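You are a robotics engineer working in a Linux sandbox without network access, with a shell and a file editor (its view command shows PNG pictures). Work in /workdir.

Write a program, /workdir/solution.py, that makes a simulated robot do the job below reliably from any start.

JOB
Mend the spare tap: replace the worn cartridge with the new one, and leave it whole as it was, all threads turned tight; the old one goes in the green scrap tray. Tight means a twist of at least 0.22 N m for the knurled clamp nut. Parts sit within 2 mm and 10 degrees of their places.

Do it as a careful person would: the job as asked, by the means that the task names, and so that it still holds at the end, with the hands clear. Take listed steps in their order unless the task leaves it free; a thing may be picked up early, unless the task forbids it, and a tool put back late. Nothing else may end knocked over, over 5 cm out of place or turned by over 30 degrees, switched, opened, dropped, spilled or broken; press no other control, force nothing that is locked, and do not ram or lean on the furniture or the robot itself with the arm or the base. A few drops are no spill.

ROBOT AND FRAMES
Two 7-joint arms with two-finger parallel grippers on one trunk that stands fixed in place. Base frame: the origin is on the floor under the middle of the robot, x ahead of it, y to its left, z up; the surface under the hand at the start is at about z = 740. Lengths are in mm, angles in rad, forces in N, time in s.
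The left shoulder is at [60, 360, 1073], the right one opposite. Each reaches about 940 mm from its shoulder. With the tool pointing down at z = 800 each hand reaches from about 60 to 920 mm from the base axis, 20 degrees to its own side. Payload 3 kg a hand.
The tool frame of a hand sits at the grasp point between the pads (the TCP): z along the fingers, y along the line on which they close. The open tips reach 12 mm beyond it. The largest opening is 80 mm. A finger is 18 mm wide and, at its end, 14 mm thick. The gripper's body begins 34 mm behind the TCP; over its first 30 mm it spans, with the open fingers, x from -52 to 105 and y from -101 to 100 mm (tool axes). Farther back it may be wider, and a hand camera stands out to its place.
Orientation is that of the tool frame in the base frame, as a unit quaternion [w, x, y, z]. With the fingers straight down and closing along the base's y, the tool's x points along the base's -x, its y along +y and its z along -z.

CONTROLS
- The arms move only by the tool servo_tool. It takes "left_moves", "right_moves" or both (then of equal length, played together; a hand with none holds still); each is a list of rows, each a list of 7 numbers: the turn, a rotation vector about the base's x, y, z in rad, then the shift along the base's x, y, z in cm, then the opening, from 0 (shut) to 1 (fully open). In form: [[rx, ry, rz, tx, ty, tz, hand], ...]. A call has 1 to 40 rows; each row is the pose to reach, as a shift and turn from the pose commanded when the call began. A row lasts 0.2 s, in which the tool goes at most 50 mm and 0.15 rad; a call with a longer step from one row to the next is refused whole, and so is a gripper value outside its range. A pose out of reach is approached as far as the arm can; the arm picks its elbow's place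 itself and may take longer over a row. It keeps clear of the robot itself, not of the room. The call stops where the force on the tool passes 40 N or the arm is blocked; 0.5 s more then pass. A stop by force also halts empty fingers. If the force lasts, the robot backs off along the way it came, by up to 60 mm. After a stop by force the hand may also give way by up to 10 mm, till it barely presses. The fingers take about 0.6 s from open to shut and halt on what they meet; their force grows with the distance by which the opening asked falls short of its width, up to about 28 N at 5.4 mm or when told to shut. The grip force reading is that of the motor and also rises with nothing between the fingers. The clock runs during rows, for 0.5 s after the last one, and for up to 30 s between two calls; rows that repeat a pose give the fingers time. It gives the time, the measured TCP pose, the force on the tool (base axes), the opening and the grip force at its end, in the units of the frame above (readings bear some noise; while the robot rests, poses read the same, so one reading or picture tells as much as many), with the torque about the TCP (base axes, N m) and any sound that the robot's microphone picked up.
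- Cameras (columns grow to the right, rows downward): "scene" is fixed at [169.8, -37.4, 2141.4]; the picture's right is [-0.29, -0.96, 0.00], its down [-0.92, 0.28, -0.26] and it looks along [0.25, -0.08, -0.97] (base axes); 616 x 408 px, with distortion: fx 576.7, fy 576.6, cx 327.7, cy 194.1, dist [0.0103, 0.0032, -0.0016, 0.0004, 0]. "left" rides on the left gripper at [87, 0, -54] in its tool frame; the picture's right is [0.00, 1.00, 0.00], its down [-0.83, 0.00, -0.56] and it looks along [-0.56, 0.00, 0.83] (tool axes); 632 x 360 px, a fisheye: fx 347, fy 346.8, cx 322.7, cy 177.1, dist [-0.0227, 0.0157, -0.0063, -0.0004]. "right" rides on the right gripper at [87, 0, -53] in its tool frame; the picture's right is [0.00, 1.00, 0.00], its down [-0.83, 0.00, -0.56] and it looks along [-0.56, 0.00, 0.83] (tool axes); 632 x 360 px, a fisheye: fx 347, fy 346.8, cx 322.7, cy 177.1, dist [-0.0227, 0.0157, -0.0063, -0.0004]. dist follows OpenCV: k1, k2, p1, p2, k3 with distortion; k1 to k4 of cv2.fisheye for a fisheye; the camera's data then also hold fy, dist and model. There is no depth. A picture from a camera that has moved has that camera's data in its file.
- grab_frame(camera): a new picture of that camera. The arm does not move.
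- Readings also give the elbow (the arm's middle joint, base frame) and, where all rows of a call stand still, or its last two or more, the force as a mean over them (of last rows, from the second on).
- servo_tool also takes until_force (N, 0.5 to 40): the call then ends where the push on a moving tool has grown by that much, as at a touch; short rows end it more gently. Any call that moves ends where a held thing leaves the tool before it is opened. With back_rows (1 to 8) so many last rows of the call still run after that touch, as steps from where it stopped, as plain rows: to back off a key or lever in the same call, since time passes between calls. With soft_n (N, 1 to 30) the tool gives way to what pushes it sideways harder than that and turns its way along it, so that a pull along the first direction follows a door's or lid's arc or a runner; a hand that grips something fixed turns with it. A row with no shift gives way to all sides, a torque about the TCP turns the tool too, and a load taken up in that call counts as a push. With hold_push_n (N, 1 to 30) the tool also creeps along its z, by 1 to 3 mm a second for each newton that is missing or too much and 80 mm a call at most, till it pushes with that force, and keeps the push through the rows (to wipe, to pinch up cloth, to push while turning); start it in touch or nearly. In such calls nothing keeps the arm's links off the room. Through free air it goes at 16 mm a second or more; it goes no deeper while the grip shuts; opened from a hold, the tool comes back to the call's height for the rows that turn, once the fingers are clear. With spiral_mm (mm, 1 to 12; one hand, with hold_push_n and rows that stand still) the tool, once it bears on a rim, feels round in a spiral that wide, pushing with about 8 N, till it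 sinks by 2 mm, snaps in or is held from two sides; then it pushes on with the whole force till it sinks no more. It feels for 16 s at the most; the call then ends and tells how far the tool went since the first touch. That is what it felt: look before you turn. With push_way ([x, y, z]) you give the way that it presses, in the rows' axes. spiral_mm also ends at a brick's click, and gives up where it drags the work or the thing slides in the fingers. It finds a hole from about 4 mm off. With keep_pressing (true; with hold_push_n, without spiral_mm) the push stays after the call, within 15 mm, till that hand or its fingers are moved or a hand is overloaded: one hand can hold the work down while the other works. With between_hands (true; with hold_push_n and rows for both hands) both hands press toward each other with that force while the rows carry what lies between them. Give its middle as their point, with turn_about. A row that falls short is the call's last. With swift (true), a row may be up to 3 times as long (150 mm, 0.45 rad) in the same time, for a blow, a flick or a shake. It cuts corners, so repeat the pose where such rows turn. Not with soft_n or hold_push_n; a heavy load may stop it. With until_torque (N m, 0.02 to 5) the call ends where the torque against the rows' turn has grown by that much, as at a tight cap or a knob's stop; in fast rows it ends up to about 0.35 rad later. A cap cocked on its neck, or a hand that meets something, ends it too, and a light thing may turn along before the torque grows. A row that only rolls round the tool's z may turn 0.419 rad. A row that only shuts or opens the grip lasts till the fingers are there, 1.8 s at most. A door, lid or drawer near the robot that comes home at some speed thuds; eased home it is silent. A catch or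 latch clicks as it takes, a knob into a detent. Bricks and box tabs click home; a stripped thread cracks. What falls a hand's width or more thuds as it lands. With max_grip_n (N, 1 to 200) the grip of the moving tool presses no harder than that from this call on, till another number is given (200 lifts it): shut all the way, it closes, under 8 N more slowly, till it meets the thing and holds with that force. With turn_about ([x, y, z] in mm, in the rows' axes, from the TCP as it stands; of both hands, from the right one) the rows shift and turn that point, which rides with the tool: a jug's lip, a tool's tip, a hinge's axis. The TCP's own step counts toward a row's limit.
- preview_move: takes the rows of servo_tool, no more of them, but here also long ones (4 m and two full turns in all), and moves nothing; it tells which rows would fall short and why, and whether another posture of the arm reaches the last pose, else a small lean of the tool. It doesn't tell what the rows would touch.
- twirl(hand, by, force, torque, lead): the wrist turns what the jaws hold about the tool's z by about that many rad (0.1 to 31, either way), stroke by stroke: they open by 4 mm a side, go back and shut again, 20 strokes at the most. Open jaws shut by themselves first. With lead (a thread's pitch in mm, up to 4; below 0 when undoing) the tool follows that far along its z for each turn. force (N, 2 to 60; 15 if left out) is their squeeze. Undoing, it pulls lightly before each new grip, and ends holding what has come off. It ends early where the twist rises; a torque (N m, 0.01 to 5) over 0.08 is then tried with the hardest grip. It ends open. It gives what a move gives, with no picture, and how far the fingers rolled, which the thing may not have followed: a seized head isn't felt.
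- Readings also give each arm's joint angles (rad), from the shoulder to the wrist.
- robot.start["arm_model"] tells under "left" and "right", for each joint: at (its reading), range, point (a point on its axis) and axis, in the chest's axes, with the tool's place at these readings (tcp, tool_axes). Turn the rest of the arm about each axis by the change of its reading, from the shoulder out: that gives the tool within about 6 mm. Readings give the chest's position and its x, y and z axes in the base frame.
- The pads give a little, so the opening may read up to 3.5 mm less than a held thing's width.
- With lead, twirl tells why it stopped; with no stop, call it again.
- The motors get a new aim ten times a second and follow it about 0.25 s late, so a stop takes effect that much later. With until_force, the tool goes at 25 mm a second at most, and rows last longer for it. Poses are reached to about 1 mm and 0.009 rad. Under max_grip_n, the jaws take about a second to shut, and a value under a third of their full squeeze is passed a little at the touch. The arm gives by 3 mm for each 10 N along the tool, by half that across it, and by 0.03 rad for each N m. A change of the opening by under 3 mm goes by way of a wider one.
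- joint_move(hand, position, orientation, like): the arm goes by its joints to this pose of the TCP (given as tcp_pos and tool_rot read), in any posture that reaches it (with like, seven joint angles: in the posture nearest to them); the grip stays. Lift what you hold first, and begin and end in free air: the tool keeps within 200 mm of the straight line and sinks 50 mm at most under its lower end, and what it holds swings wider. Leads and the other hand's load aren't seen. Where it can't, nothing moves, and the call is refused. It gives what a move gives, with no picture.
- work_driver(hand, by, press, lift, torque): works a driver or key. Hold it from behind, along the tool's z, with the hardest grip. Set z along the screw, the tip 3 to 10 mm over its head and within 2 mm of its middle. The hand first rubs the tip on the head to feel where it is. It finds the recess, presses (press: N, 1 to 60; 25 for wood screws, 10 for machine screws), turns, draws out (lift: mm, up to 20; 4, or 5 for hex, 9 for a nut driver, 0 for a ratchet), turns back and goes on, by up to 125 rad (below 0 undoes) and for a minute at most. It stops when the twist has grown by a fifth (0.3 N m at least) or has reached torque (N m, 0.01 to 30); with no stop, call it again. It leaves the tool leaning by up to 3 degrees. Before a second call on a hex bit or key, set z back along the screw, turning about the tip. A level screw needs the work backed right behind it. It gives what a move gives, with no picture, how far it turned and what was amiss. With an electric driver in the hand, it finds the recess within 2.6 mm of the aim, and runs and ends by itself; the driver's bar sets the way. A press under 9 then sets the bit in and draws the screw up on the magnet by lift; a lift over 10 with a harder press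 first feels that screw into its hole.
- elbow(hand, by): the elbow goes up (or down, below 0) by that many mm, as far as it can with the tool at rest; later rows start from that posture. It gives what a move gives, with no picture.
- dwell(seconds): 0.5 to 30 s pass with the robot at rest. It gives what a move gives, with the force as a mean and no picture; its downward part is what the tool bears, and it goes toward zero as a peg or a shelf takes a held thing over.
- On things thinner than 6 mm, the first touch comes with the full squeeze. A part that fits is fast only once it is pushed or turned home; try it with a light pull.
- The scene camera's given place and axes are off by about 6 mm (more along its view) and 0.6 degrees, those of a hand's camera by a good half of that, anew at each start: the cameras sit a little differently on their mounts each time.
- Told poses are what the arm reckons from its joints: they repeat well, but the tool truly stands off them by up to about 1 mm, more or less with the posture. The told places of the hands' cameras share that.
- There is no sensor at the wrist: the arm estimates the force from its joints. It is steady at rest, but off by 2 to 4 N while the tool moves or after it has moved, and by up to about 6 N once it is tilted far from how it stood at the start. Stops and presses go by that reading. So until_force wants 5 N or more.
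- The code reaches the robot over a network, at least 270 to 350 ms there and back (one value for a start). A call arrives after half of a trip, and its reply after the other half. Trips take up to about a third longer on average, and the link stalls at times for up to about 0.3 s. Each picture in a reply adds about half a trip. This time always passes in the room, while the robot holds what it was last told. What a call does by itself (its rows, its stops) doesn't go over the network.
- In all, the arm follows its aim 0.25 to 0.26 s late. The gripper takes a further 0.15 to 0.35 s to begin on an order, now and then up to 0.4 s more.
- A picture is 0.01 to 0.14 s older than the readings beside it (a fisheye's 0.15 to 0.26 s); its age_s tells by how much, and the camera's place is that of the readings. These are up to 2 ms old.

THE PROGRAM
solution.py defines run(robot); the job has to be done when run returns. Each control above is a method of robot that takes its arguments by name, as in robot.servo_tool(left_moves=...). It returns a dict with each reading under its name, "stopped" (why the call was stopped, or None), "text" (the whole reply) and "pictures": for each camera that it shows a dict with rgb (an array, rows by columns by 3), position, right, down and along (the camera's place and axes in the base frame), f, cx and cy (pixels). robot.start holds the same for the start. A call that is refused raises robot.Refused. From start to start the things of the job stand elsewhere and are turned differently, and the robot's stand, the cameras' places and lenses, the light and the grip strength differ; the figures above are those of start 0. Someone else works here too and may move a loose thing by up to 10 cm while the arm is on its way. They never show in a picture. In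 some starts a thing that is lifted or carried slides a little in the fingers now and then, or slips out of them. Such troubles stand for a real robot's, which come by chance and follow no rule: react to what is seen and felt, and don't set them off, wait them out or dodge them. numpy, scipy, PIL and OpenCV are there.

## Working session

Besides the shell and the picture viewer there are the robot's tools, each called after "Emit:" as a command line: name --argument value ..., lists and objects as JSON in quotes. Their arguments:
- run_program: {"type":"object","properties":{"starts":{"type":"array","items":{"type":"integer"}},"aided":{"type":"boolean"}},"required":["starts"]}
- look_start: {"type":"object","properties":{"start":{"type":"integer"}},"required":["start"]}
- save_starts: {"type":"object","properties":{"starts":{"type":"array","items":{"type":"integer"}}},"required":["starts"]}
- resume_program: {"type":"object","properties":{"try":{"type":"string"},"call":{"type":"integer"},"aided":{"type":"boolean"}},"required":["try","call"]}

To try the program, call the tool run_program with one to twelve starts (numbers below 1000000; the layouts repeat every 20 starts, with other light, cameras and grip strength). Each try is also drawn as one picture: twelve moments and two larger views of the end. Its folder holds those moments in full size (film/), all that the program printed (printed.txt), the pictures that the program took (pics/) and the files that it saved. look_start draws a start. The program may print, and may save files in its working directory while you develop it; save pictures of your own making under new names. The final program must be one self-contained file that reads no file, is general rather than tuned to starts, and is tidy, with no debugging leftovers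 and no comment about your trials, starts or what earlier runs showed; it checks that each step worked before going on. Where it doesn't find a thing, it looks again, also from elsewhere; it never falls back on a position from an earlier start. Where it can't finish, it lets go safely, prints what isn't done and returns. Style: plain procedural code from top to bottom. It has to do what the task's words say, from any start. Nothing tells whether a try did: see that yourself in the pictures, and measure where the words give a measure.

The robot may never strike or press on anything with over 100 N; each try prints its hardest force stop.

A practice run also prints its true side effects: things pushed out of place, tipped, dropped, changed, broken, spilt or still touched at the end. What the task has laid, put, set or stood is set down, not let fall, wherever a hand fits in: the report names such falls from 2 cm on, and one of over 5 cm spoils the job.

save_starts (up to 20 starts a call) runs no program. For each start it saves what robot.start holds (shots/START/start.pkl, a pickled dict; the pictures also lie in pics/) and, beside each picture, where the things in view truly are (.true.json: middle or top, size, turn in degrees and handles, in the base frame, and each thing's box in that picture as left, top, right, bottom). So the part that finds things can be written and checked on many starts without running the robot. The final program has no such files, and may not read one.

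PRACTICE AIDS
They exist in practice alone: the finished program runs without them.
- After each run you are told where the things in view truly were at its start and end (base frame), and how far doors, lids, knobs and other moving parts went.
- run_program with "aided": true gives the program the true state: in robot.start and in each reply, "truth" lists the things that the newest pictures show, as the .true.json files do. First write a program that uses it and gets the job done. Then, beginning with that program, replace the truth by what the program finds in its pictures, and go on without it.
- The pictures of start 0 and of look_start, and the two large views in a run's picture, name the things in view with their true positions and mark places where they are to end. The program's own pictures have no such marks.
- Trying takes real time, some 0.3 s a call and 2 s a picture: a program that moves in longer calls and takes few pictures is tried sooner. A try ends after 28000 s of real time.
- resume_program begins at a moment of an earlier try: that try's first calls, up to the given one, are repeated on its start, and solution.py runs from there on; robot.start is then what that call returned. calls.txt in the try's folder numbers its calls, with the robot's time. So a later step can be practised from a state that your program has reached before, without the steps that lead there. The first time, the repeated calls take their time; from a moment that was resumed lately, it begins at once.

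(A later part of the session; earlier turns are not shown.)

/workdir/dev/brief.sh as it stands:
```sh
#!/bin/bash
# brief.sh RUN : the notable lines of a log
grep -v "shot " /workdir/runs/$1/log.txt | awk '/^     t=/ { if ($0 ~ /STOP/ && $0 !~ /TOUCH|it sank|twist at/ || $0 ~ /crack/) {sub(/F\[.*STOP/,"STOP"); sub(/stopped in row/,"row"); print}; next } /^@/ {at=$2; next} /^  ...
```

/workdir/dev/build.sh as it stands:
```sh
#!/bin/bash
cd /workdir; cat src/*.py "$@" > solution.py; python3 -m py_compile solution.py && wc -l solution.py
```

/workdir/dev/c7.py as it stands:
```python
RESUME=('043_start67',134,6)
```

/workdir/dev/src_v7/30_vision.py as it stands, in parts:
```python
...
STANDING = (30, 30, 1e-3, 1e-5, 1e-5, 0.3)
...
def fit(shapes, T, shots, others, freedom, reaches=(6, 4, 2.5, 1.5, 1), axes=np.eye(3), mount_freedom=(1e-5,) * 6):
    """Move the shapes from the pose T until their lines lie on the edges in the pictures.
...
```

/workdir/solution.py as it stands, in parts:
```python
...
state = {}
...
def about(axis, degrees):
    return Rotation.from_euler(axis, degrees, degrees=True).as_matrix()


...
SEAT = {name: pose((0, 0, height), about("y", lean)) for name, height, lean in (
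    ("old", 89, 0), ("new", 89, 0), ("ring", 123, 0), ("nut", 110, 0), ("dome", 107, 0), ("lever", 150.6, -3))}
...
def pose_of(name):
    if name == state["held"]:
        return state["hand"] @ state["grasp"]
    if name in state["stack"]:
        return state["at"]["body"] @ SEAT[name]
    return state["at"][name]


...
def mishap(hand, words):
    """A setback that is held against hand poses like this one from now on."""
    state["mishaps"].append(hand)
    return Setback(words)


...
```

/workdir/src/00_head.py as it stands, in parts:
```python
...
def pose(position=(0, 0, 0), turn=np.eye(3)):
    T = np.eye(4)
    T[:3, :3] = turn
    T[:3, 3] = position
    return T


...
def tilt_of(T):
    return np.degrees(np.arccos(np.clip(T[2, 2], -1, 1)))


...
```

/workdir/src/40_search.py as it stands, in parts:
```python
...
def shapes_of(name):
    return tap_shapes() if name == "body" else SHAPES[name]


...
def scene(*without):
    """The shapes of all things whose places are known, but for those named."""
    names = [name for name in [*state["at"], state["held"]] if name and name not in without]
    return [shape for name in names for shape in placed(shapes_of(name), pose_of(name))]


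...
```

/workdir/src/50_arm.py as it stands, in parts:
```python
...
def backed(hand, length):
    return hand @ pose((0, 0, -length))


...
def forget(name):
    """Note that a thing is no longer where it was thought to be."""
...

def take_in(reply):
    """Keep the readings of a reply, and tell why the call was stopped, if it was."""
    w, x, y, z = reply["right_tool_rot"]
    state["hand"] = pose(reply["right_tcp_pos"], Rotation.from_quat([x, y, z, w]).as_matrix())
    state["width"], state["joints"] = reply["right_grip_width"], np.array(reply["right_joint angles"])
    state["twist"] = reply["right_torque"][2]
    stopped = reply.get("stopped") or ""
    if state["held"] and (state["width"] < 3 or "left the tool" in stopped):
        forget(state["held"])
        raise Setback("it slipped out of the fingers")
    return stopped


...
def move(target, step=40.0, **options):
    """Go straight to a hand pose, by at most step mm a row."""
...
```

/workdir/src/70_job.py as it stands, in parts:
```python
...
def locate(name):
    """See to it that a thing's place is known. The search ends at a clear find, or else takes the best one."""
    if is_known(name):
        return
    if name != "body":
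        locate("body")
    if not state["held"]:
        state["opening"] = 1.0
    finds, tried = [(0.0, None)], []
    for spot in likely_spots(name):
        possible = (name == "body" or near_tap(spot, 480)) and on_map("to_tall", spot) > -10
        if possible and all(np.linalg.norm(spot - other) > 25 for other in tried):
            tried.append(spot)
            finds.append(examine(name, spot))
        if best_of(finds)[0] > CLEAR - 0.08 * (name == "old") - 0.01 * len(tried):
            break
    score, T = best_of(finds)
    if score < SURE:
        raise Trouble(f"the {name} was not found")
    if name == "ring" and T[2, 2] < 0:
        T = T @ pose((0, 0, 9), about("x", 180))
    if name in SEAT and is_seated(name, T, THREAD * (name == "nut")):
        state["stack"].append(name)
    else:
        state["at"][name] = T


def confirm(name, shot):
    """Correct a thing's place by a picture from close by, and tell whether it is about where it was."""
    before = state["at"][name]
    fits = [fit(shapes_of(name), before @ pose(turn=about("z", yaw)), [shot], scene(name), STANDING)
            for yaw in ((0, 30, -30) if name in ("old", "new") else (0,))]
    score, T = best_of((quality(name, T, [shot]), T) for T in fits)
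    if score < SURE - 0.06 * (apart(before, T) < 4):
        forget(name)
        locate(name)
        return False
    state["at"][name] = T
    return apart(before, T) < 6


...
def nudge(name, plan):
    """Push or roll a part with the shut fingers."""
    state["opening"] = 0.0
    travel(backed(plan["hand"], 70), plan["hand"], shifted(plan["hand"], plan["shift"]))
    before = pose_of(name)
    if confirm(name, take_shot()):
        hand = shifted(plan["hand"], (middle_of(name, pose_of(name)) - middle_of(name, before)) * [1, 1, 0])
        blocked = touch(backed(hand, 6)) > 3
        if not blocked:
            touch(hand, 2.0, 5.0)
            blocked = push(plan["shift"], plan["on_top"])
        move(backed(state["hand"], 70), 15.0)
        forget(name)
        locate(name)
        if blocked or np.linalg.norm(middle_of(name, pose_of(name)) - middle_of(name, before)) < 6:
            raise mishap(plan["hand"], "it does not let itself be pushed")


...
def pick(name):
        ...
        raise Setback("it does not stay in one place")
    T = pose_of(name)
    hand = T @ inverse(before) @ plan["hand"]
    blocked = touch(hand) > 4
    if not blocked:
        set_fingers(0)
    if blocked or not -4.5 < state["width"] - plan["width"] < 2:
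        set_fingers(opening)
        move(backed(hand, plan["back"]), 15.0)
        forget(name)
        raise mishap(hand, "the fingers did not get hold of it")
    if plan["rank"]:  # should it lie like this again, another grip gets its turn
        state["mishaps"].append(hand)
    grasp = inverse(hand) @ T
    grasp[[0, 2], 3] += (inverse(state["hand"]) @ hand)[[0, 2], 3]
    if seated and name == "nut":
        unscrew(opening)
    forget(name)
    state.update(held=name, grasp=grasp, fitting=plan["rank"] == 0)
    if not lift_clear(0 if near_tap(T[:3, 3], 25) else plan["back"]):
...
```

```bash
cd /workdir && cat dev/hook.py; dev/brief.sh 046_start79 200 | head -40; grep -n "^@" runs/046_start79/log.txt | awk -F@ '{print $2}' | tr '\n' ' ' | cut -c1-900
```

```text
# ================= dev hooks
import pickle,time,traceback
LOG=[]
def log(*a): LOG.append(' '.join(str(x) for x in a))
np.set_printoptions(precision=1,suppress=True,linewidth=200)
NAMES=dict(lever='spare tap lever',dome='brass dome',nut='knurled clamp nut',ring='thrust ring',old='worn cartridge',new='new cartridge',tray='green scrap tray',body='spare tap body',leaflet='tap leaflet')
KN={};N=[];TAG=[''];CALLS=[0]
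HALF=dict(old=39,new=39,ring=4.5,nut=13,dome=21.5,lever=12,tray=14,leaflet=0)
def true_pose(k,t):
    c=np.array(t['centre'],float)
    if k=='body':
        R=about('z',t['yaw']+90); return pose([*(c-R@[0,-38,0])[:2],740],R)
    if k=='lever':
        R=about('z',t['yaw']+90)@about('y',-t['tilt']); return pose(c-R@[-33.5,0,12],R)
    R=about('z',t['yaw'])@about('y',t['tilt']); return pose(c-R@[0,0,HALF[k]],R)
def upd(r):
    for t in r.get('truth',[]):
        for k,n in NAMES.items():
            if t['name']==n and 'centre' in t: KN[k]=t
def TP(k): return true_pose(k,KN[k])
def st(k): t=KN.get(k); return 'TRUE %s(c=%s yaw %d tilt %d)'%(k,t['centre'],t['yaw'],t['tilt']) if t else ''
def cen(k,T): return apply(T,{'body':(0,-38,68),'lever':(-33.5,0,12)}.get(k,(0,0,HALF.get(k,0))))
def desc(T): return '%s yaw %.1f tilt %.1f'%(T[:3,3],yaw_of(T),tilt_of(T))
def cdesc(k,T): return 'c=%s yaw %.1f tilt %.1f'%(cen(k,T),yaw_of(T),tilt_of(T)) if T is not None else 'None'
_take_in=take_in
def take_in(r):
    upd(r); state['reply']=r; s=r.get('stopped')
    try: return _take_in(r)
    finally:
        H=state['hand']
        log('     t=%.0f %s y%.0f t%.0f F%s Tz%.2f w%.1f g%.0f q%s el=%d %s'%(r['clock'],H[:3,3],hand_yaw(H),180-tilt_of(H),r['right_force'],r['right_torque'][2],r['right_grip_width'],r['right_grasp_force'],np.array(r['right_joint angles']),r['right_elbow'][1],'STOP '+s.replace('the force on the tool changed by as much as was asked','TOUCH').replace(' (right hand)','').split('; the comm')[0][:110] if s else ''),r.get('sound') or '')
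def take_shot():
    r=state['robot'].grab_frame(camera='right'); upd(r); L=state['reply']
    N.append(dict(tag=TAG[0],held=state.get('held'),truth=dict(KN),tcp=L['right_tcp_pos'],rot=L['right_tool_rot'],width=L['right_grip_width'],pic=r['pictures']['right'],
      state=pickle.loads(pickle.dumps({k:v for k,v in state.items() if k not in('robot','reply','to_clutter','to_edge','to_tall')}))))
    if 'to_tall' in state: MAPS.update({k:state[k] for k in('to_clutter','to_edge','to_tall')})
    log('     shot',len(N)-1)
    return make_shot(r['pictures']['right'],state['hand'],state['width'])
MAPS={};DEPTH=[0]
QS=[]
_quality=quality
def quality(name,T,shots):
    q=_quality(name,T,shots); QS.append((q,name,T)); return q
def traced(fn):
    def f(*a,**k):
        name=next((x for x in a if isinstance(x,str)),state.get('held') or '')
        if fn.__name__ in('pick','set_down','put_on','tighten','unscrew','nudge'): TAG[0]=fn.__name__+' '+name; log('#',TAG[0])
        n=len(QS); t=time.process_time()
        DEPTH[0]+=fn.__name__ in('plan_rest','plan_nudge')
        try: r=fn(*a,**k); DEPTH[0]-=fn.__name__ in('plan_rest','plan_nudge')
        except (Setback,Trouble) as e: log('  !!',fn.__name__,name,e); raise
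        dt=time.process_time()-t
        if fn.__name__ in('confirm','check_grasp','check_seat','examine','search') and QS[n:]:
            mine=[x for x in QS[n:] if x[1]==name][:3 if fn.__name__=='confirm' else None]
            q,_,T=max(mine,key=lambda x:x[0]) if fn.__name__ not in('examine','search') else (r[0],0,r[1])
            log('  ',fn.__name__,name,a[-1] if fn.__name__=='search' else '%.2f'%r[0] if fn.__name__=='examine' else r,'q=%.2f'%q,cdesc(name,T),'| grasp '+desc(inverse(state['hand'])@T)+' was '+desc(state['grasp']) if fn.__name__=='check_grasp' else '',st(name),'%.1fs'%dt if dt>1 else '')
        if fn.__name__ in('plan_grasp','plan_rest','plan_nudge') and (fn.__name__!='plan_grasp' or not DEPTH[0]):
            log('  ',fn.__name__,name,r and 'cost %.1f hand %s y%.0f lean %.0f fall %.1f'%(r['cost'],r['hand'][:3,3],hand_yaw(r['hand']),hand_lean(r['hand']),r.get('fall',0))+(' shift %s top %s'%(r['shift'],r['on_top']) if 'shift' in r else ''),'%.1fs'%dt)
        return r
    return f
for _n in ('pick','set_down','put_on','tighten','unscrew','confirm','check_grasp','check_seat','examine','search','plan_grasp','plan_rest','plan_nudge','nudge','locate','check_groove'): globals()[_n]=traced(globals()[_n])
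CHECK={};RESUME=None;DROP=None;DROPS={}
def snap(): return pickle.dumps({k:v for k,v in state.items() if k not in('robot','reply','to_clutter','to_edge','to_tall')})
def dump(): pickle.dump(N,open('data.pkl','wb')); pickle.dump(MAPS,open('maps.pkl','wb')); pickle.dump(CHECK,open('check.pkl','wb')); open('log.txt','w').write('\n'.join(LOG)+'\n')
class Proxy:
    def __init__(s,r): s.r=r; s.start=r.start; s.Refused=r.Refused
    def __getattr__(s,k):
        def f(**a):
            CALLS[0]+=1
            if k=='joint_move': log('   swivel')
            if CALLS[0]>LIMIT[0]: raise RuntimeError('call limit')
            return getattr(s.r,k)(**a)
        return f
LIMIT=[2000]
_persist=persist
def persist(step,name):
    def one(name):
        i=[k for k,x in enumerate(ALLSTEPS) if x[0] is step and x[1]==name]
        if i: CHECK[CALLS[0]]=(i[0],snap(),pickle.dumps(DROPS)); log('@',CALLS[0],step.__name__,name)
        return step(name)
    return _persist(one,name)
ALLSTEPS=list(STEPS)
_move=move
def move(target,step=40.0,**o):
    name=state['held']
    if name and name in DROPS:
        L=np.linalg.norm(target[:3,3]-state['hand'][:3,3])*(2 if o else 1); DROPS[name]-=L
        if DROPS[name]<0:
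            share=1+DROPS.pop(name)/L
            way=between(state['hand'],target,step); k=min(int(share*len(way)),len(way)-1,30)
            rows=[row_to(h) for h in way[:k+2]]
            rows+=[list(rows[-1]) for _ in range(3)]
            for r in rows[k:]: r[6]=min(1.0,(state['width']+12)/80)
            log('  ** DROP',name,'at',way[k][:3,3])
            _take_in(state['robot'].servo_tool(right_moves=rows)); move_up=raised(state['hand'],0)
            state['opening']=rows[-1][6]; forget(name); raise Setback('injected drop')
    return _move(target,step,**o)
_run=run
def run(robot):
    global STEPS,RNG
    robot=Proxy(robot)
    RNG=np.random.default_rng(int(abs(robot.start['right_tcp_pos'][0]*10+robot.start['right_tcp_pos'][1]*1000)))
    if DROP:
        for k in DROP: DROPS[k]=RNG.uniform(30,550 if k in('old','new') else 1100)
    try:
        if RESUME:
            d='/workdir/runs/%s/'%RESUME[0]; i,st_,dr=pickle.load(open(d+'check.pkl','rb'))[RESUME[1]]
            CALLS[0]=RESUME[1]; LIMIT[0]+=RESUME[1]; MAPS.update(pickle.load(open(d+'maps.pkl','rb'))); MAPS.update({k:np.where(v<0,0.5-ndimage.distance_transform_edt(v<0),ndimage.distance_transform_edt(v>=0)-0.5)*MAP_CELL for k,v in MAPS.items()}); state.update(MAPS); state.update(pickle.loads(st_)); state['robot']=robot; state.setdefault('bumped',False); state.setdefault('arm',pickle.load(open('/workdir/shots/0/start.pkl','rb'))['arm_model']['right']); state.setdefault('chest',pose((0,0,1073)))
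            if not DROP: DROPS.update(pickle.loads(dr))
            take_in(robot.start)
            for step,name,words in STEPS[i:RESUME[2] if len(RESUME)>2 else None]: persist(step,name)
            print('done'); withdraw()
        else: _run(robot)
    except Exception: log(traceback.format_exc()); print(traceback.format_exc()[-300:])
    finally: dump()
 ** DROP dome at [ 570. -163. 952.4] (@28)
 !! set_down dome injected drop (@28)
 examine dome 0.22 q=0.22 c=[ 561.3 -185.7 865.6] yaw -0.1 tilt 6.8 TRUE dome(c=[566, -175, 889] yaw -84 tilt 31) 5.7s
 examine dome 0.45 q=0.45 c=[ 566. -174.5 888.5] yaw 60.2 tilt 30.9 TRUE dome(c=[566, -175, 889] yaw -84 tilt 31) 8.3s
 ** DROP nut at [559.6 8.5 950.4] (@66)
 !! set_down nut injected drop (@66)
 examine nut 0.23 q=0.23 c=[570.9 10. 786.7] yaw -0.3 tilt 61 TRUE nut(c=[663, 178, 767] yaw 1 tilt 130) 4.7s
 examine nut 0.16 q=0.16 c=[ 557. -185.6 863.9] yaw -0.1 tilt 5.7 TRUE nut(c=[663, 178, 767] yaw 1 tilt 130) 6.8s
 examine nut 0.50 q=0.50 c=[663.2 177.5 766.1] yaw 0.1 tilt 129.4 TRUE nut(c=[663, 178, 767] yaw 1 tilt 130) 7.8s
 plan_grasp nut None 0s
 plan_grasp nut cost 2016.6 hand [657.3 176. 774.2] y160 lean 23 fall 0 1.5s
 plan_rest nut cost 100.9 hand [475. 83.9 767. ] y110 lean 43 fall 0 4.3s
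 examine nut 0.56 q=0.56 c=[477.5 74.3 765. ] yaw -69.9 tilt 89.5 TRUE nut(c=[478, 75, 765] yaw 20 tilt 90) 1.9s
 plan_grasp nut None 0s
 plan_grasp nut cost 1029.3 hand [480.8 65.5 771.6] y110 lean 20 fall 0 0.4s
 plan_rest nut cost 110.8 hand [ 473.1 -423.7 770.1] y150 lean 54 fall 0 2.5s
 ** DROP ring at [539.3 73.1 779.8] (@196)
 !! set_down ring injected drop (@196)
 examine ring 0.79 q=0.79 c=[539.9 73.7 743.6] yaw -0 tilt 0.8 TRUE ring(c=[541, 73, 744] yaw -50 tilt 0) 1.9s
 ** DROP old at [ 559.6 -186.2 934.9] (@215)
 !! pick old injected drop (@215)
 examine old 0.40 q=0.40 c=[ 562.1 -186.4 882.5] yaw 1 tilt 5.1 TRUE old(c=[563, -186, 884] yaw -90 tilt 5) 8.8s
 ** DROP new at [ 571.4 -161.1 957.9] (@242)
 !! put_on new injected drop (@242)
 examine new 0.49 q=0.49 c=[583.3 -96.9 756.1] yaw -26.7 tilt 90.7 TRUE new(c=[583, -98, 757] yaw -91 tilt 91) 8.3s
 plan_grasp new None 0s
 plan_grasp new None 0.5s
 plan_grasp new None 0.5s
 plan_grasp new None 0.5s
 plan_grasp new None 0.5s
 examine new 0.59 q=0.59 c=[553.2 -98.8 757.6] yaw -17.7 tilt 91.9 TRUE new(c=[554, -99, 757] yaw -91 tilt 91) 1.9s
 !! pick new there was no room to grip it (@251)
 plan_grasp new None 0s
 plan_grasp new None 0.7s
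 plan_grasp new None 0.6s
 plan_grasp new None 0.6s
 examine new 0.52 q=0.52 c=[557.2 -89.3 758.2] yaw -2.4 tilt 91 TRUE new(c=[559, -89, 757] yaw -89 tilt 90) 6.2s
 !! pick new there was no room to grip it (@272)
 plan_grasp new None 0s
 plan_grasp new None 0.9s
 1 survey_bench body  13 take_off lever  28 take_off lever  28 take_off dome  37 take_off dome  66 take_off dome  66 take_off nut  111 take_off nut  168 take_off nut  196 take_off nut  196 take_off ring  210 take_off ring  215 scrap old  221 scrap old  242 scrap old  242 put_back new  251 put_back new  272 put_back new  290 put_back new  311 put_back new  319 put_back new  341 put_back new  348 put_back new  366 put_back new  380 put_back new  421 put_back new  438 put_back new  438 put_back ring  457 put_back ring  470 put_back ring  482 put_back ring  493 put_back ring  505 put_back ring  516 put_back ring  538 put_back ring  538 put_back nut  554 put_back nut  602 put_back dome  618 put_back dome  618 put_back lever  639 put_back lever  664 put_back lever  664 check_tray old  700 check_tray old 
```

```bash
cd /workdir && cp -r src dev/src_v8 && cp solution.py dev/solution_v8.py && python3 - <<'E'
import re
p='src/70_job.py'; s=open(p).read()
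old='''    if name != "body":
        locate("body")
    if not state["held"]:
        state["opening"] = 1.0
'''
new='''    for landmark in itertools.takewhile(name.__ne__, ("body", "tray")):
        locate(landmark)
    if not state["held"]:
        state["opening"] = 1.0
'''
new='''    if name != "body":
        locate("body")
    if name in SEAT:
        locate("tray")
    if not state["held"]:
        state["opening"] = 1.0
'''
assert old in s; s=s.replace(old,new)
old='''        move(backed(state["hand"], 70), 15.0)
        forget(name)
        locate(name)
'''
new='''        move(backed(state["hand"], 70), 15.0)
        forget_around(name)
        locate(name)
'''
assert old in s; s=s.replace(old,new)
old='''        move(backed(hand, plan["back"]), 15.0)
        forget(name)
        raise mishap(hand, "the fingers did not get hold of it")
'''
new='''        move(backed(hand, plan["back"]), 15.0)
        forget_around(name)
        raise mishap(hand, "the fingers did not get hold of it")
'''
assert old in s; s=s.replace(old,new)
open(p,'w').write(s)
p='src/50_arm.py'; s=open(p).read()
old='''def take_in(reply):
'''
new='''def forget_around(name):
    """Note that a part, and the loose things near it, may have been pushed about."""
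    place = pose_of(name)[:2, 3]
    near = {other for other, T in state["at"].items() if np.linalg.norm(T[:2, 3] - place) < 180}
    for thing in near - {"body"} | {name}:
        forget(thing)


def take_in(reply):
'''
assert old in s; s=s.replace(old,new)
open(p,'w').write(s)
E
diff -r src dev/src_v8
```

```text
diff -r src/50_arm.py dev/src_v8/50_arm.py
54,61d53
< def forget_around(name):
<     """Note that a part, and the loose things near it, may have been pushed about."""
<     place = pose_of(name)[:2, 3]
<     near = {other for other, T in state["at"].items() if np.linalg.norm(T[:2, 3] - place) < 180}
<     for thing in near - {"body"} | {name}:
<         forget(thing)
< 
< 
diff -r src/70_job.py dev/src_v8/70_job.py
128,129d127
<     if name in SEAT:
<         locate("tray")
249c247
<         forget_around(name)
---
>         forget(name)
302c300
<         forget_around(name)
---
>         forget(name)
```

```bash
cd /workdir && echo "RESUME=('046_start79',251)" > dev/c7.py && dev/build.sh dev/hook.py dev/c7.py
```

```text
1920 solution.py
```

Emit:
resume_program --try "046_start79" --call 251 --aided true

```text
start 79: the program ran to its end; ended at 1260 s after 301 calls; force stops 0; side effects: none; picture: runs/047_start79/film.png
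truly, at the start (base frame, mm): new cartridge middle [633.0, -34.0, 779.0], turned 88.0 degrees; spare tap lever middle [526.0, -187.0, 902.0], turned -90.0 degrees; brass dome middle [560.0, -187.0, 869.0], turned -90.0 degrees; green scrap tray top [515.0, -22.0, 744.0], turned -90.0 degrees; knurled hub nut middle [615.0, 128.0, 749.0], turned -90.0 degrees; tap leaflet middle [725.0, -305.0, 888.0], turned -95.0 degrees; spare tap body middle [560.0, -225.0, 808.0], turned -90.0 degrees; blue jet middle [525.0, 158.0, 757.0], turned -90.0 degrees; green scrap tray middle [515.0, -22.0, 754.0], turned -90.0 degrees; blue jet middle [485.0, 158.0, 757.0], turned -90.0 degrees; salt cap middle [705.0, 178.0, 756.0], turned -90.0 degrees; salt strainer middle [615.0, 198.0, 756.0], turned -90.0 degrees; white jet middle [525.0, 203.0, 757.0], turned -90.0 degrees; white jet middle [485.0, 203.0, 757.0], turned -90.0 degrees; jet holder middle [505.0, 203.0, 747.0], turned -90.0 degrees; white jet middle [525.0, 248.0, 757.0], turned -90.0 degrees
truly, at the end (base frame, mm): new cartridge middle [564.0, -88.0, 757.0], turned -89.0 degrees; thrust ring middle [541.0, 73.0, 744.0], turned -50.0 degrees; spare tap lever middle [518.0, -403.0, 752.0], turned -160.0 degrees; knurled clamp nut middle [475.0, -424.0, 753.0], turned 121.0 degrees; brass dome middle [660.0, 33.0, 761.0], turned -85.0 degrees; worn cartridge middle [514.0, -16.0, 783.0], turned -59.0 degrees; green scrap tray top [515.0, -15.0, 744.0], turned -88.0 degrees; green scrap tray middle [515.0, -15.0, 754.0], turned -88.0 degrees; spare tap body middle [560.0, -225.0, 808.0], turned -90.0 degrees; knurled hub nut middle [611.0, 132.0, 749.0], turned -98.0 degrees; blue jet middle [525.0, 158.0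, 757.0], turned -90.0 degrees; blue jet middle [485.0, 158.0, 757.0], turned -90.0 degrees; tap leaflet middle [725.0, -305.0, 888.0], turned -95.0 degrees; white jet middle [525.0, 203.0, 757.0], turned -90.0 degrees; white jet middle [485.0, 203.0, 757.0], turned -90.0 degrees; jet holder middle [505.0, 203.0, 747.0], turned -90.0 degrees
new: there was no room to grip it
new: there was no room to grip it
new: there was no room to grip it
new: there was no room to grip it
new: there was no room to grip it
new: there was no room to grip it
new: there was no room to grip it
new: there was no room to grip it
new: there was no room to grip it
new: there was no room to grip it
new: there was no room to grip it
new: there was no room to grip it
new: there was no room to grip it
new: there was no room to grip it
new: there was no room to grip it
new: there was no room to grip it
new: there was no room to grip it
new: there was no room to grip it
new: there was no room to grip it
new: there was no room to grip it
new: there was no room to grip it
new: there was no room to grip it
new: there was no room to grip it
new: there was no room to grip it
                                                              ~~~~~~~^^^^^^^^^^^
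  File "solution.py", line 1885, in persist
    return _persist(one,name)
  File "solution.py", line 1752, in persist
    raise Trouble("it did not work in many tries")
<run_path>.Trouble: it did not work in many tries
```

```bash
cd /workdir && dev/build.sh; grep -v "shot \|^     t=\|search" runs/047_start79/log.txt | cut -c1-190 | head -90
```

```text
1803 solution.py
@ 251 put_back new
   examine new 0.50 q=0.50 c=[583.6 -96.9 756.1] yaw -26.4 tilt 89.5  TRUE new(c=[583.0, -98.0, 757.0] yaw -91 tilt 91) 7.8s
# pick new
   plan_grasp new None 0.0s
   plan_grasp new None 0.5s
   plan_grasp new None 0.5s
   plan_grasp new None 0.5s
   plan_grasp new None 0.5s
   plan_nudge new cost 47.5 hand [642.2 -92.2 761.8] y105 lean 22 fall 0.0 shift [-33.   0.   0.] top False 4.2s
# nudge new
   confirm new True q=0.48 c=[582.6 -98.3 756.1] yaw -23.4 tilt 89.5  TRUE new(c=[583.0, -98.0, 757.0] yaw -91 tilt 91) 
   examine tray 0.61 q=0.61 c=[512.9 -22.1 754. ] yaw 0.5 tilt 0.0  TRUE tray(c=[515.0, -21.0, 754.0] yaw -89 tilt 0) 1.2s
   examine new 0.59 q=0.59 c=[553.9 -98.4 757.3] yaw -11.3 tilt 92.2  TRUE new(c=[555.0, -99.0, 757.0] yaw -90 tilt 91) 1.9s
  !! pick new there was no room to grip it
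@ 278 put_back new
# pick new
   examine old 0.52 q=0.52 c=[512.6 -21.1 781.8] yaw 29.2 tilt 0.1  TRUE old(c=[514.0, -21.0, 783.0] yaw -60 tilt 0) 7.8s
   examine ring 0.75 q=0.75 c=[540.   73.4 743.4] yaw 0.0 tilt 0.7  TRUE ring(c=[541.0, 73.0, 744.0] yaw -50 tilt 0) 1.5s
   examine dome 0.68 q=0.68 c=[659.6  33.3 760.4] yaw -0.0 tilt 0.8  TRUE dome(c=[660.0, 33.0, 761.0] yaw -85 tilt 0) 2.3s
   plan_grasp new None 0.0s
   plan_grasp new None 0.7s
   plan_grasp new None 0.6s
   plan_grasp new None 0.7s
   plan_nudge new cost 66.6 hand [529.9 -98.6 787.5] y-75 lean 0 fall 0.0 shift [ 0. 33.  0.] top True 13.6s
# nudge new
   confirm new False q=0.53 c=[554.2 -98.2 757.3] yaw -41.8 tilt 92.2  TRUE new(c=[555.0, -99.0, 757.0] yaw -90 tilt 91) 
  !! pick new there was no room to grip it
@ 305 put_back new
# pick new
   plan_grasp new None 0.0s
   plan_grasp new None 0.6s
   plan_grasp new None 0.5s
   plan_grasp new None 0.6s
   plan_nudge new cost 75.1 hand [530.2 -98.2 787.5] y-30 lean 0 fall 0.0 shift [15. 56.  0.] top True 14.8s
# nudge new
   confirm new False q=0.55 c=[553.3 -97.8 757.3] yaw -10.2 tilt 92.2  TRUE new(c=[555.0, -99.0, 757.0] yaw -90 tilt 91) 
  !! pick new there was no room to grip it
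@ 311 put_back new
# pick new
   plan_grasp new None 0.0s
   plan_grasp new None 0.7s
   plan_grasp new None 0.6s
   plan_grasp new None 0.6s
   plan_nudge new cost 67.1 hand [529.4 -98.5 787.5] y-75 lean 0 fall 0.0 shift [ 0. 33.  0.] top True 13.4s
# nudge new
   confirm new False q=0.53 c=[554.1 -98.1 757.3] yaw -41.8 tilt 92.2  TRUE new(c=[555.0, -99.0, 757.0] yaw -90 tilt 91) 
  !! pick new there was no room to grip it
@ 322 put_back new
# pick new
   plan_grasp new None 0.0s
   plan_grasp new None 0.6s
   plan_grasp new None 0.6s
   plan_grasp new None 0.7s
   plan_nudge new cost 75.2 hand [530.1 -98.1 787.5] y-30 lean 0 fall 0.0 shift [15. 56.  0.] top True 14.7s
# nudge new
   confirm new True q=0.55 c=[553.4 -98.6 757.3] yaw -41.9 tilt 92.2  TRUE new(c=[555.0, -99.0, 757.0] yaw -90 tilt 91) 
   examine tray 0.61 q=0.61 c=[513.1 -16.9 754. ] yaw 1.5 tilt 0.0  TRUE tray(c=[515.0, -15.0, 754.0] yaw -88 tilt 0) 1.2s
   examine new 0.57 q=0.57 c=[563.2 -87.3 756.1] yaw -3.6 tilt 90.6  TRUE new(c=[564.0, -88.0, 757.0] yaw -89 tilt 91) 2.0s
  !! pick new there was no room to grip it
@ 343 put_back new
# pick new
   examine old 0.49 q=0.49 c=[512.7 -15.7 781.9] yaw 30.3 tilt 0.2  TRUE old(c=[514.0, -16.0, 783.0] yaw -59 tilt 0) 8.4s
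   examine ring 0.76 q=0.76 c=[539.8  73.3 743.6] yaw 0.0 tilt 1.1  TRUE ring(c=[541.0, 73.0, 744.0] yaw -50 tilt 0) 1.7s
   plan_grasp new None 0.0s
   plan_grasp new None 0.6s
   plan_grasp new None 0.5s
   plan_grasp new None 0.5s
   plan_nudge new cost 62.8 hand [539.2 -87.8 785.6] y-75 lean 0 fall 0.0 shift [-8.5 31.9  0. ] top True 12.8s
# nudge new
   confirm new False q=0.55 c=[563.2 -88.6 756.1] yaw -35.2 tilt 90.6  TRUE new(c=[564.0, -88.0, 757.0] yaw -89 tilt 91) 
  !! pick new there was no room to grip it
@ 361 put_back new
# pick new
   plan_grasp new None 0.0s
   plan_grasp new None 0.5s
   plan_grasp new None 0.4s
   plan_grasp new None 0.5s
   plan_nudge new cost 71.5 hand [545.9 -84.6 788.6] y30 lean 40 fall 0.0 shift [ 8.5 31.9  0. ] top True 13.0s
# nudge new
   confirm new False q=0.72 c=[563.3 -87.1 756.1] yaw -4.3 tilt 90.6  TRUE new(c=[564.0, -88.0, 757.0] yaw -89 tilt 91) 
  !! pick new there was no room to grip it
@ 371 put_back new
# pick new
   plan_grasp new None 0.0s
   plan_grasp new None 0.6s
   plan_grasp new None 0.6s
   plan_grasp new None 0.6s
   plan_nudge new cost 63.0 hand [539.3 -87.3 785.6] y-75 lean 0 fall 0.0 shift [-8.5 31.9  0. ] top True 13.4s
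# nudge new
   confirm new False q=0.56 c=[563.1 -88.9 756.1] yaw -35.5 tilt 90.6  TRUE new(c=[564.0, -88.0, 757.0] yaw -89 tilt 91) 
```

View /workdir/runs/047_start79/film.png

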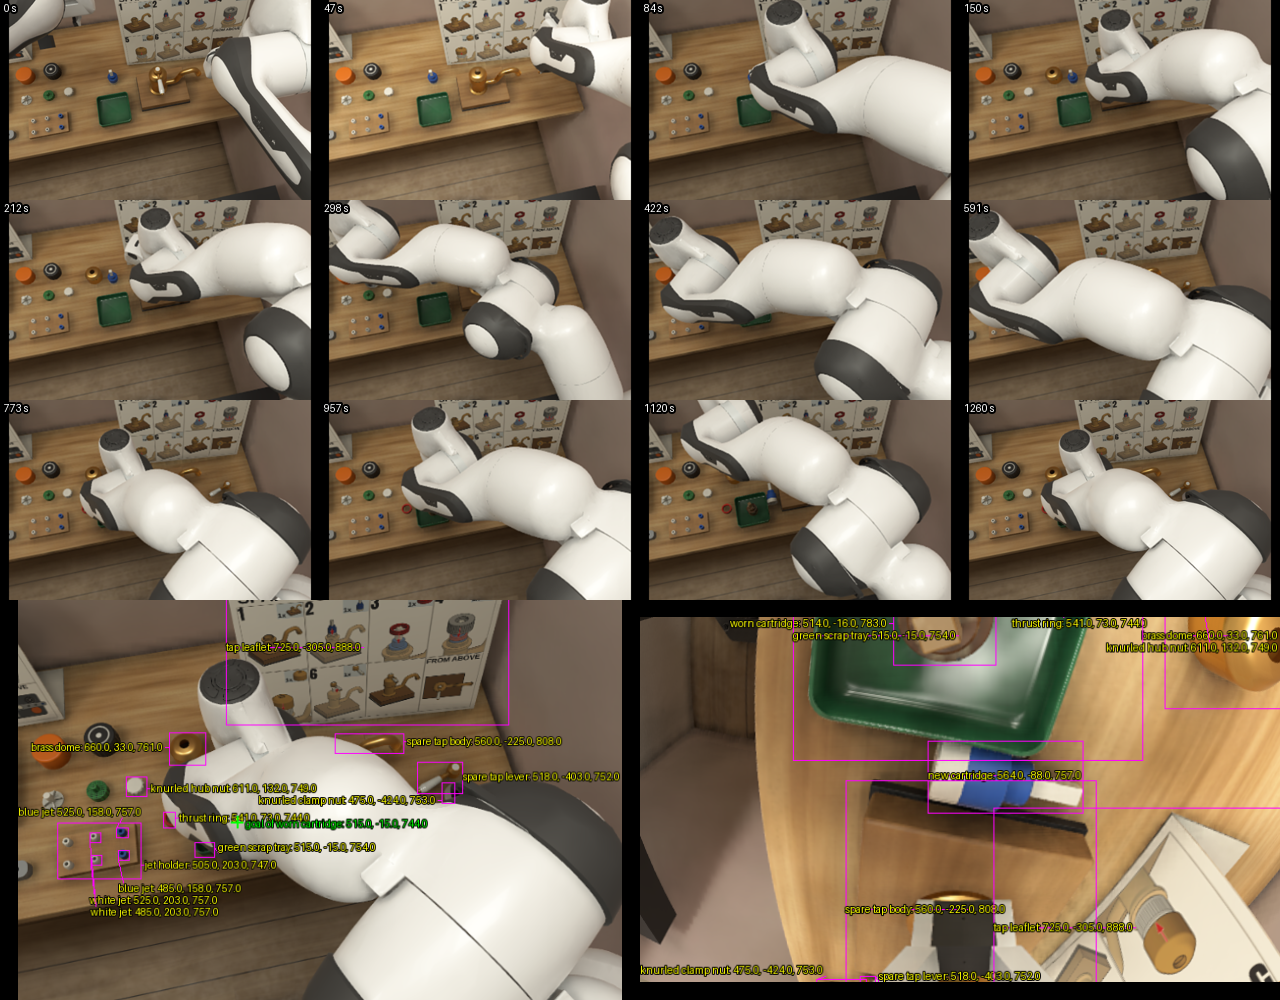

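```bash
cd /workdir && python3 - <<'E'
p='src/70_job.py'; s=open(p).read()
old='''    fits = [fit(shapes_of(name), before @ pose(turn=about("z", yaw)), [shot], scene(name), STANDING)
            for yaw in ((0, 30, -30) if name in ("old", "new") else (0,))]
'''
new='''    fits = [fit(shapes_of(name), before @ pose(turn=about("z", yaw)), [shot], scene(name), STANDING)
            for yaw in ((0, 30, -30) if name in ("old", "new") and tilt_of(before) < 45 else (0,))]
'''
assert old in s; s=s.replace(old,new)
open(p,'w').write(s)
E
echo "RESUME=('046_start79',251,8)" > dev/c7.py && dev/build.sh dev/hook.py dev/c7.py
```

```text
1920 solution.py
```

Emit:
resume_program --try "046_start79" --call 251 --aided true

```text
start 79: the program ran to its end; ended at 1344 s after 438 calls; force stops 0; side effects: none; picture: runs/048_start79/film.png
truly, at the start (base frame, mm): new cartridge middle [633.0, -34.0, 779.0], turned 88.0 degrees; spare tap lever middle [526.0, -187.0, 902.0], turned -90.0 degrees; brass dome middle [560.0, -187.0, 869.0], turned -90.0 degrees; green scrap tray top [515.0, -22.0, 744.0], turned -90.0 degrees; knurled hub nut middle [615.0, 128.0, 749.0], turned -90.0 degrees; tap leaflet middle [725.0, -305.0, 888.0], turned -95.0 degrees; spare tap body middle [560.0, -225.0, 808.0], turned -90.0 degrees; blue jet middle [525.0, 158.0, 757.0], turned -90.0 degrees; green scrap tray middle [515.0, -22.0, 754.0], turned -90.0 degrees; blue jet middle [485.0, 158.0, 757.0], turned -90.0 degrees; salt cap middle [705.0, 178.0, 756.0], turned -90.0 degrees; salt strainer middle [615.0, 198.0, 756.0], turned -90.0 degrees; white jet middle [525.0, 203.0, 757.0], turned -90.0 degrees; white jet middle [485.0, 203.0, 757.0], turned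 -90.0 degrees; jet holder middle [505.0, 203.0, 747.0], turned -90.0 degrees; white jet middle [525.0, 248.0, 757.0], turned -90.0 degrees
truly, at the end (base frame, mm): new cartridge middle [560.0, -186.0, 868.0], turned -89.0 degrees; thrust ring middle [560.0, -186.0, 867.0], turned -44.0 degrees; spare tap lever middle [518.0, -403.0, 752.0], turned -160.0 degrees; knurled clamp nut middle [475.0, -424.0, 753.0], turned 121.0 degrees; brass dome middle [663.0, 41.0, 761.0], turned -84.0 degrees; worn cartridge middle [512.0, -9.0, 783.0], turned -55.0 degrees; green scrap tray top [513.0, -8.0, 744.0], turned -85.0 degrees; tap leaflet middle [725.0, -305.0, 888.0], turned -95.0 degrees; spare tap body middle [560.0, -225.0, 808.0], turned -90.0 degrees; green scrap tray middle [513.0, -8.0, 754.0], turned -85.0 degrees
new: it does not let itself be pushed
new: there was no room to grip it
new: there was no room to grip it
new: there was no room to grip it
new: there was no room to grip it
new: there was no room to grip it
new: there was no room to grip it
new: there was no room to grip it
new: there was no room to grip it
new: there was no room to grip it
new: there was no room to grip it
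new: there was no room to grip it
new: there was no room to grip it
new: there was no room to grip it
new: there was no room to grip it
new: there was no room to grip it
new: there was no room to grip it
new: there was no room to grip it
new: there was no room to grip it
new: there was no room to grip it
new: it slipped out of the fingers
done
```

```bash
cd /workdir && dev/build.sh; grep -v "shot \|^     t=\|search\|plan_grasp new None\|^#\|^@\|examine \(old\|ring\|dome\|tray\)\|no room" runs/048_start79/log.txt | sed 's/  */ /g; s/\.0//g' | cut -c1-130 | head -80; awk 'length>120' solution.py | wc -l
```

```text
1803 solution.py
 examine new 0.48 q=0.48 c=[583.4 -97.2 756.5] yaw -27.1 tilt 90.1 TRUE new(c=[583, -98, 757] yaw -91 tilt 91) 8.8s
 plan_nudge new cost 67.9 hand [563.3 -94.3 788.2] y30 lean 22 fall 0 shift [ 0. 33. 0.] top True 14s
 confirm new True q=0.49 c=[582.8 -97.2 756.5] yaw -25.5 tilt 90.1 TRUE new(c=[583, -98, 757] yaw -91 tilt 91) 
 examine new 0.56 q=0.56 c=[581.9 -91.3 757.1] yaw 4.5 tilt 92.1 TRUE new(c=[583, -91, 757] yaw -89 tilt 91) 1.8s
 !! nudge new it does not let itself be pushed
 !! pick new it does not let itself be pushed
 plan_nudge new cost 58.5 hand [557.9 -92. 787.6] y-75 lean 0 fall 0 shift [-8.5 31.9 0. ] top True 20.5s
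 confirm new True q=0.55 c=[582.3 -91.1 757.1] yaw 4.4 tilt 92.1 TRUE new(c=[583, -91, 757] yaw -89 tilt 91) 
 examine new 0.52 q=0.52 c=[578.1 -82.3 755.4] yaw -5.3 tilt 91 TRUE new(c=[579, -82, 757] yaw -88 tilt 90) 7s
 plan_grasp new cost 1061.3 hand [603.1 -80.7 760.6] y1 lean 21 fall 0 0.4s
 plan_grasp dome cost 0.6 hand [659.5 33.3 768.4] y30 lean 0 fall 0 0.8s
 plan_grasp dome cost 0.6 hand [659.5 33.3 768.4] y30 lean 0 fall 0 0.1s
 confirm dome True q=0.61 c=[659.8 33.5 760.4] yaw 4.3 tilt 0.5 TRUE dome(c=[660, 33, 761] yaw -85 tilt 0) 
 check_grasp dome True q=0.47 c=[659.8 33.5 806.6] yaw 4 tilt 0.6 | grasp [ 0.4 -0. 28.6] yaw -30 tilt 179.2 was [ 0.4 -0. 29.8] y
 plan_rest dome cost 27 hand [659.6 33.5 769.8] y30 lean 0 fall 0 0.2s
 check_grasp dome True q=0.51 c=[658.5 32.4 796.9] yaw 0.3 tilt 0.6 | grasp [ 0.4 -0. 28.7] yaw -30 tilt 179.1 was [ 0.4 -0. 29.8]
 confirm dome True q=0.59 c=[659.1 33. 761.5] yaw -0.1 tilt 0 TRUE dome(c=[660, 33, 761] yaw -89 tilt 0) 
 plan_grasp new cost 1061.3 hand [603.1 -80.7 760.6] y1 lean 21 fall 0 0.3s
 plan_grasp dome cost 0.5 hand [659.1 33. 769.5] y30 lean 0 fall 0 0.8s
 plan_grasp dome cost 0.5 hand [659.1 33. 769.5] y30 lean 0 fall 0 0.1s
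 confirm dome True q=0.64 c=[659.3 32.9 761.5] yaw -0.2 tilt 0 TRUE dome(c=[660, 33, 761] yaw -89 tilt 0) 
 check_grasp dome True q=0.60 c=[659.7 32.7 806.1] yaw -0.2 tilt 0.8 | grasp [ 0.1 -0. 29.4] yaw -30 tilt 179 was [ 0.1 -0. 29.5] 
 plan_rest dome cost 27 hand [659.4 33.4 769.5] y30 lean 0 fall 0 0.2s
 check_grasp dome True q=0.58 c=[658.7 33. 797.3] yaw 0.3 tilt 1.2 | grasp [ 0.1 -0. 29.7] yaw -30 tilt 178.9 was [ 0.1 -0. 29.5] 
 confirm dome True q=0.61 c=[659.1 32.7 761.5] yaw -0.1 tilt 0 TRUE dome(c=[660, 33, 761] yaw -89 tilt 0) 
 plan_grasp new cost 1061.3 hand [603.1 -80.7 760.6] y1 lean 21 fall 0 0.3s
 plan_grasp dome cost 0.5 hand [659.1 32.7 769.5] y30 lean 0 fall 0 0.7s
 plan_grasp dome cost 0.5 hand [659.1 32.7 769.5] y30 lean 0 fall 0 0.1s
 confirm dome True q=0.64 c=[659.2 32.8 761.5] yaw -0.1 tilt 0 TRUE dome(c=[660, 33, 761] yaw -89 tilt 0) 
 check_grasp dome True q=0.56 c=[659.2 32.9 806.5] yaw 0.2 tilt 0.8 | grasp [-0.3 -0. 29.8] yaw -30 tilt 179 was [-0.3 0. 29.5] ya
 plan_rest dome cost 27 hand [659. 33.2 769.5] y30 lean 0 fall 0 0.2s
 check_grasp dome True q=0.62 c=[659.3 33. 795.6] yaw 0.2 tilt 0.5 | grasp [-0.3 -0. 30.1] yaw -30 tilt 179.3 was [-0.3 0. 29.5] y
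 confirm dome True q=0.60 c=[658.8 33.2 761.5] yaw -0.1 tilt 0 TRUE dome(c=[660, 34, 761] yaw -89 tilt 0) 
 plan_grasp new cost 1061.3 hand [603.1 -80.7 760.6] y1 lean 21 fall 0 0.3s
 plan_grasp dome cost 0.5 hand [658.8 33.2 769.5] y30 lean 0 fall 0 0.8s
 plan_grasp dome cost 0.5 hand [658.8 33.2 769.5] y30 lean 0 fall 0 0.1s
 confirm dome True q=0.57 c=[658.8 33.2 761.5] yaw -0.2 tilt 0 TRUE dome(c=[660, 34, 761] yaw -89 tilt 0) 
 check_grasp dome True q=0.58 c=[658. 32.6 806.4] yaw -0.1 tilt 0.6 | grasp [ 0.2 -0. 29.5] yaw -30 tilt 179.2 was [ 0.2 -0. 29.5]
 plan_rest dome cost 27 hand [659.4 33.5 769.5] y30 lean 0 fall 0 0.2s
 check_grasp dome True q=0.63 c=[659.2 33.5 797.3] yaw -0.1 tilt 1.2 | grasp [ 0.2 -0. 29.7] yaw -30 tilt 179.2 was [ 0.2 -0. 29.5
 confirm dome True q=0.57 c=[659.4 33.6 761.5] yaw -0.1 tilt 0 TRUE dome(c=[660, 34, 761] yaw -89 tilt 0) 
 plan_grasp new cost 1061.3 hand [603.1 -80.7 760.6] y1 lean 21 fall 0 0.3s
 plan_grasp dome cost 0.5 hand [659.4 33.6 769.5] y30 lean 0 fall 0 0.7s
 plan_grasp dome cost 0.5 hand [659.4 33.6 769.5] y30 lean 0 fall 0 0.1s
 confirm dome True q=0.60 c=[659.2 33.6 761.5] yaw -0.2 tilt 0 TRUE dome(c=[660, 34, 761] yaw -89 tilt 0) 
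 check_grasp dome True q=0.56 c=[658.8 32.9 806.5] yaw -0.5 tilt 0.5 | grasp [-0.1 -0. 29.5] yaw -30 tilt 179.4 was [-0.1 0. 29.6]
 plan_rest dome cost 27 hand [659.2 33.3 769.6] y30 lean 0 fall 0 0.2s
 check_grasp dome True q=0.52 c=[659.7 33.3 796.2] yaw 0 tilt 1 | grasp [-0.6 0. 30.1] yaw -30 tilt 179.3 was [-0.1 0. 29.6] yaw -
 confirm dome True q=0.62 c=[659.4 33. 761.5] yaw -0.1 tilt 0 TRUE dome(c=[660, 34, 761] yaw -89 tilt 0) 
 plan_grasp new cost 1061.3 hand [603.1 -80.7 760.6] y1 lean 21 fall 0 0.3s
 plan_grasp dome cost 0.5 hand [659.4 33. 769.5] y30 lean 0 fall 0 0.8s
 plan_grasp dome cost 0.5 hand [659.4 33. 769.5] y30 lean 0 fall 0 0.1s
 confirm dome True q=0.64 c=[659.4 33.2 761.5] yaw -0.2 tilt 0 TRUE dome(c=[660, 34, 761] yaw -89 tilt 0) 
 check_grasp dome True q=0.56 c=[659. 33.6 806.1] yaw -0.3 tilt 0.6 | grasp [ 0.2 0. 29.5] yaw -30 tilt 179.4 was [ 0.2 0. 29.6] y
 plan_rest dome cost 27 hand [659.4 33.5 769.6] y30 lean 0 fall 0 0.2s
 check_grasp dome True q=0.57 c=[659.2 33.6 796.5] yaw 0.1 tilt 0.8 | grasp [ 0.2 0. 30.3] yaw -30 tilt 179.5 was [ 0.2 0. 29.6] y
 confirm dome True q=0.61 c=[659.4 33.3 761.5] yaw -0.1 tilt 0 TRUE dome(c=[661, 34, 761] yaw -88 tilt 0) 
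 plan_grasp new cost 1061.3 hand [603.1 -80.7 760.6] y1 lean 21 fall 0 0.3s
 plan_grasp dome cost 0.5 hand [659.4 33.3 769.5] y30 lean 0 fall 0 0.8s
 plan_grasp dome cost 0.5 hand [659.4 33.3 769.5] y30 lean 0 fall 0 0.1s
 confirm dome True q=0.59 c=[659.3 33.2 761.5] yaw -0.2 tilt 0 TRUE dome(c=[661, 34, 761] yaw -88 tilt 0) 
 check_grasp dome True q=0.52 c=[659. 32.6 806.5] yaw -0.3 tilt 0.2 | grasp [ 0.4 0. 29.5] yaw -30 tilt 179.9 was [ 0.4 0. 29.9] y
 plan_rest dome cost 27 hand [659.6 33.6 769.9] y30 lean 0 fall 0 0.2s
 check_grasp dome True q=0.62 c=[659.4 33.5 796.8] yaw 0.1 tilt 0.7 | grasp [ 0.4 -0. 29.7] yaw -30 tilt 179.6 was [ 0.4 0. 29.9] 
 confirm dome True q=0.62 c=[659.9 33.7 761.5] yaw -0.1 tilt 0 TRUE dome(c=[661, 34, 761] yaw -87 tilt 0) 
 plan_grasp new cost 1061.3 hand [603.1 -80.7 760.6] y1 lean 21 fall 0 0.3s
 plan_grasp dome cost 0.5 hand [659.9 33.7 769.5] y30 lean 0 fall 0 0.7s
 plan_grasp dome cost 0.5 hand [659.9 33.7 769.5] y30 lean 0 fall 0 0.1s
 confirm dome True q=0.59 c=[659.7 33.4 761.5] yaw -0.2 tilt 0 TRUE dome(c=[661, 34, 761] yaw -87 tilt 0) 
 check_grasp dome True q=0.57 c=[659.4 33.2 807. ] yaw -0.3 tilt 0.8 | grasp [ 0.4 -0. 28.7] yaw -30 tilt 179.4 was [ 0.4 0. 28.8]
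 plan_rest dome cost 27 hand [659.6 33.5 768.8] y30 lean 0 fall 0 0.2s
 check_grasp dome True q=0.58 c=[658.8 33.7 796.5] yaw 0.1 tilt 0.2 | grasp [ 0.4 -0. 29. ] yaw -30 tilt 179.7 was [ 0.4 0. 28.8] 
 confirm dome True q=0.58 c=[658.9 33.2 761.5] yaw -0.1 tilt 0 TRUE dome(c=[660, 34, 761] yaw -87 tilt 0) 
 plan_grasp new cost 1061.3 hand [603.1 -80.7 760.6] y1 lean 21 fall 0 0.3s
 plan_grasp dome cost 0.5 hand [658.9 33.2 769.5] y30 lean 0 fall 0 0.7s
 plan_grasp dome cost 0.5 hand [658.9 33.2 769.5] y30 lean 0 fall 0 0.1s
 confirm dome True q=0.60 c=[658.9 33.2 761.5] yaw -0.2 tilt 0 TRUE dome(c=[660, 34, 761] yaw -87 tilt 0) 
 check_grasp dome True q=0.56 c=[659.2 33.2 806.2] yaw -0.2 tilt 0.6 | grasp [-0.5 -0. 29.4] yaw -30 tilt 179.3 was [-0.7 0. 29.5]
 plan_rest dome cost 27 hand [658.6 33. 769.5] y30 lean 0 fall 0 0.2s
 check_grasp dome True q=0.62 c=[658.3 33.5 797. ] yaw 0.3 tilt 0.5 | grasp [-0.7 -0. 29.6] yaw -30 tilt 179.6 was [-0.7 0. 29.5] 
0
```

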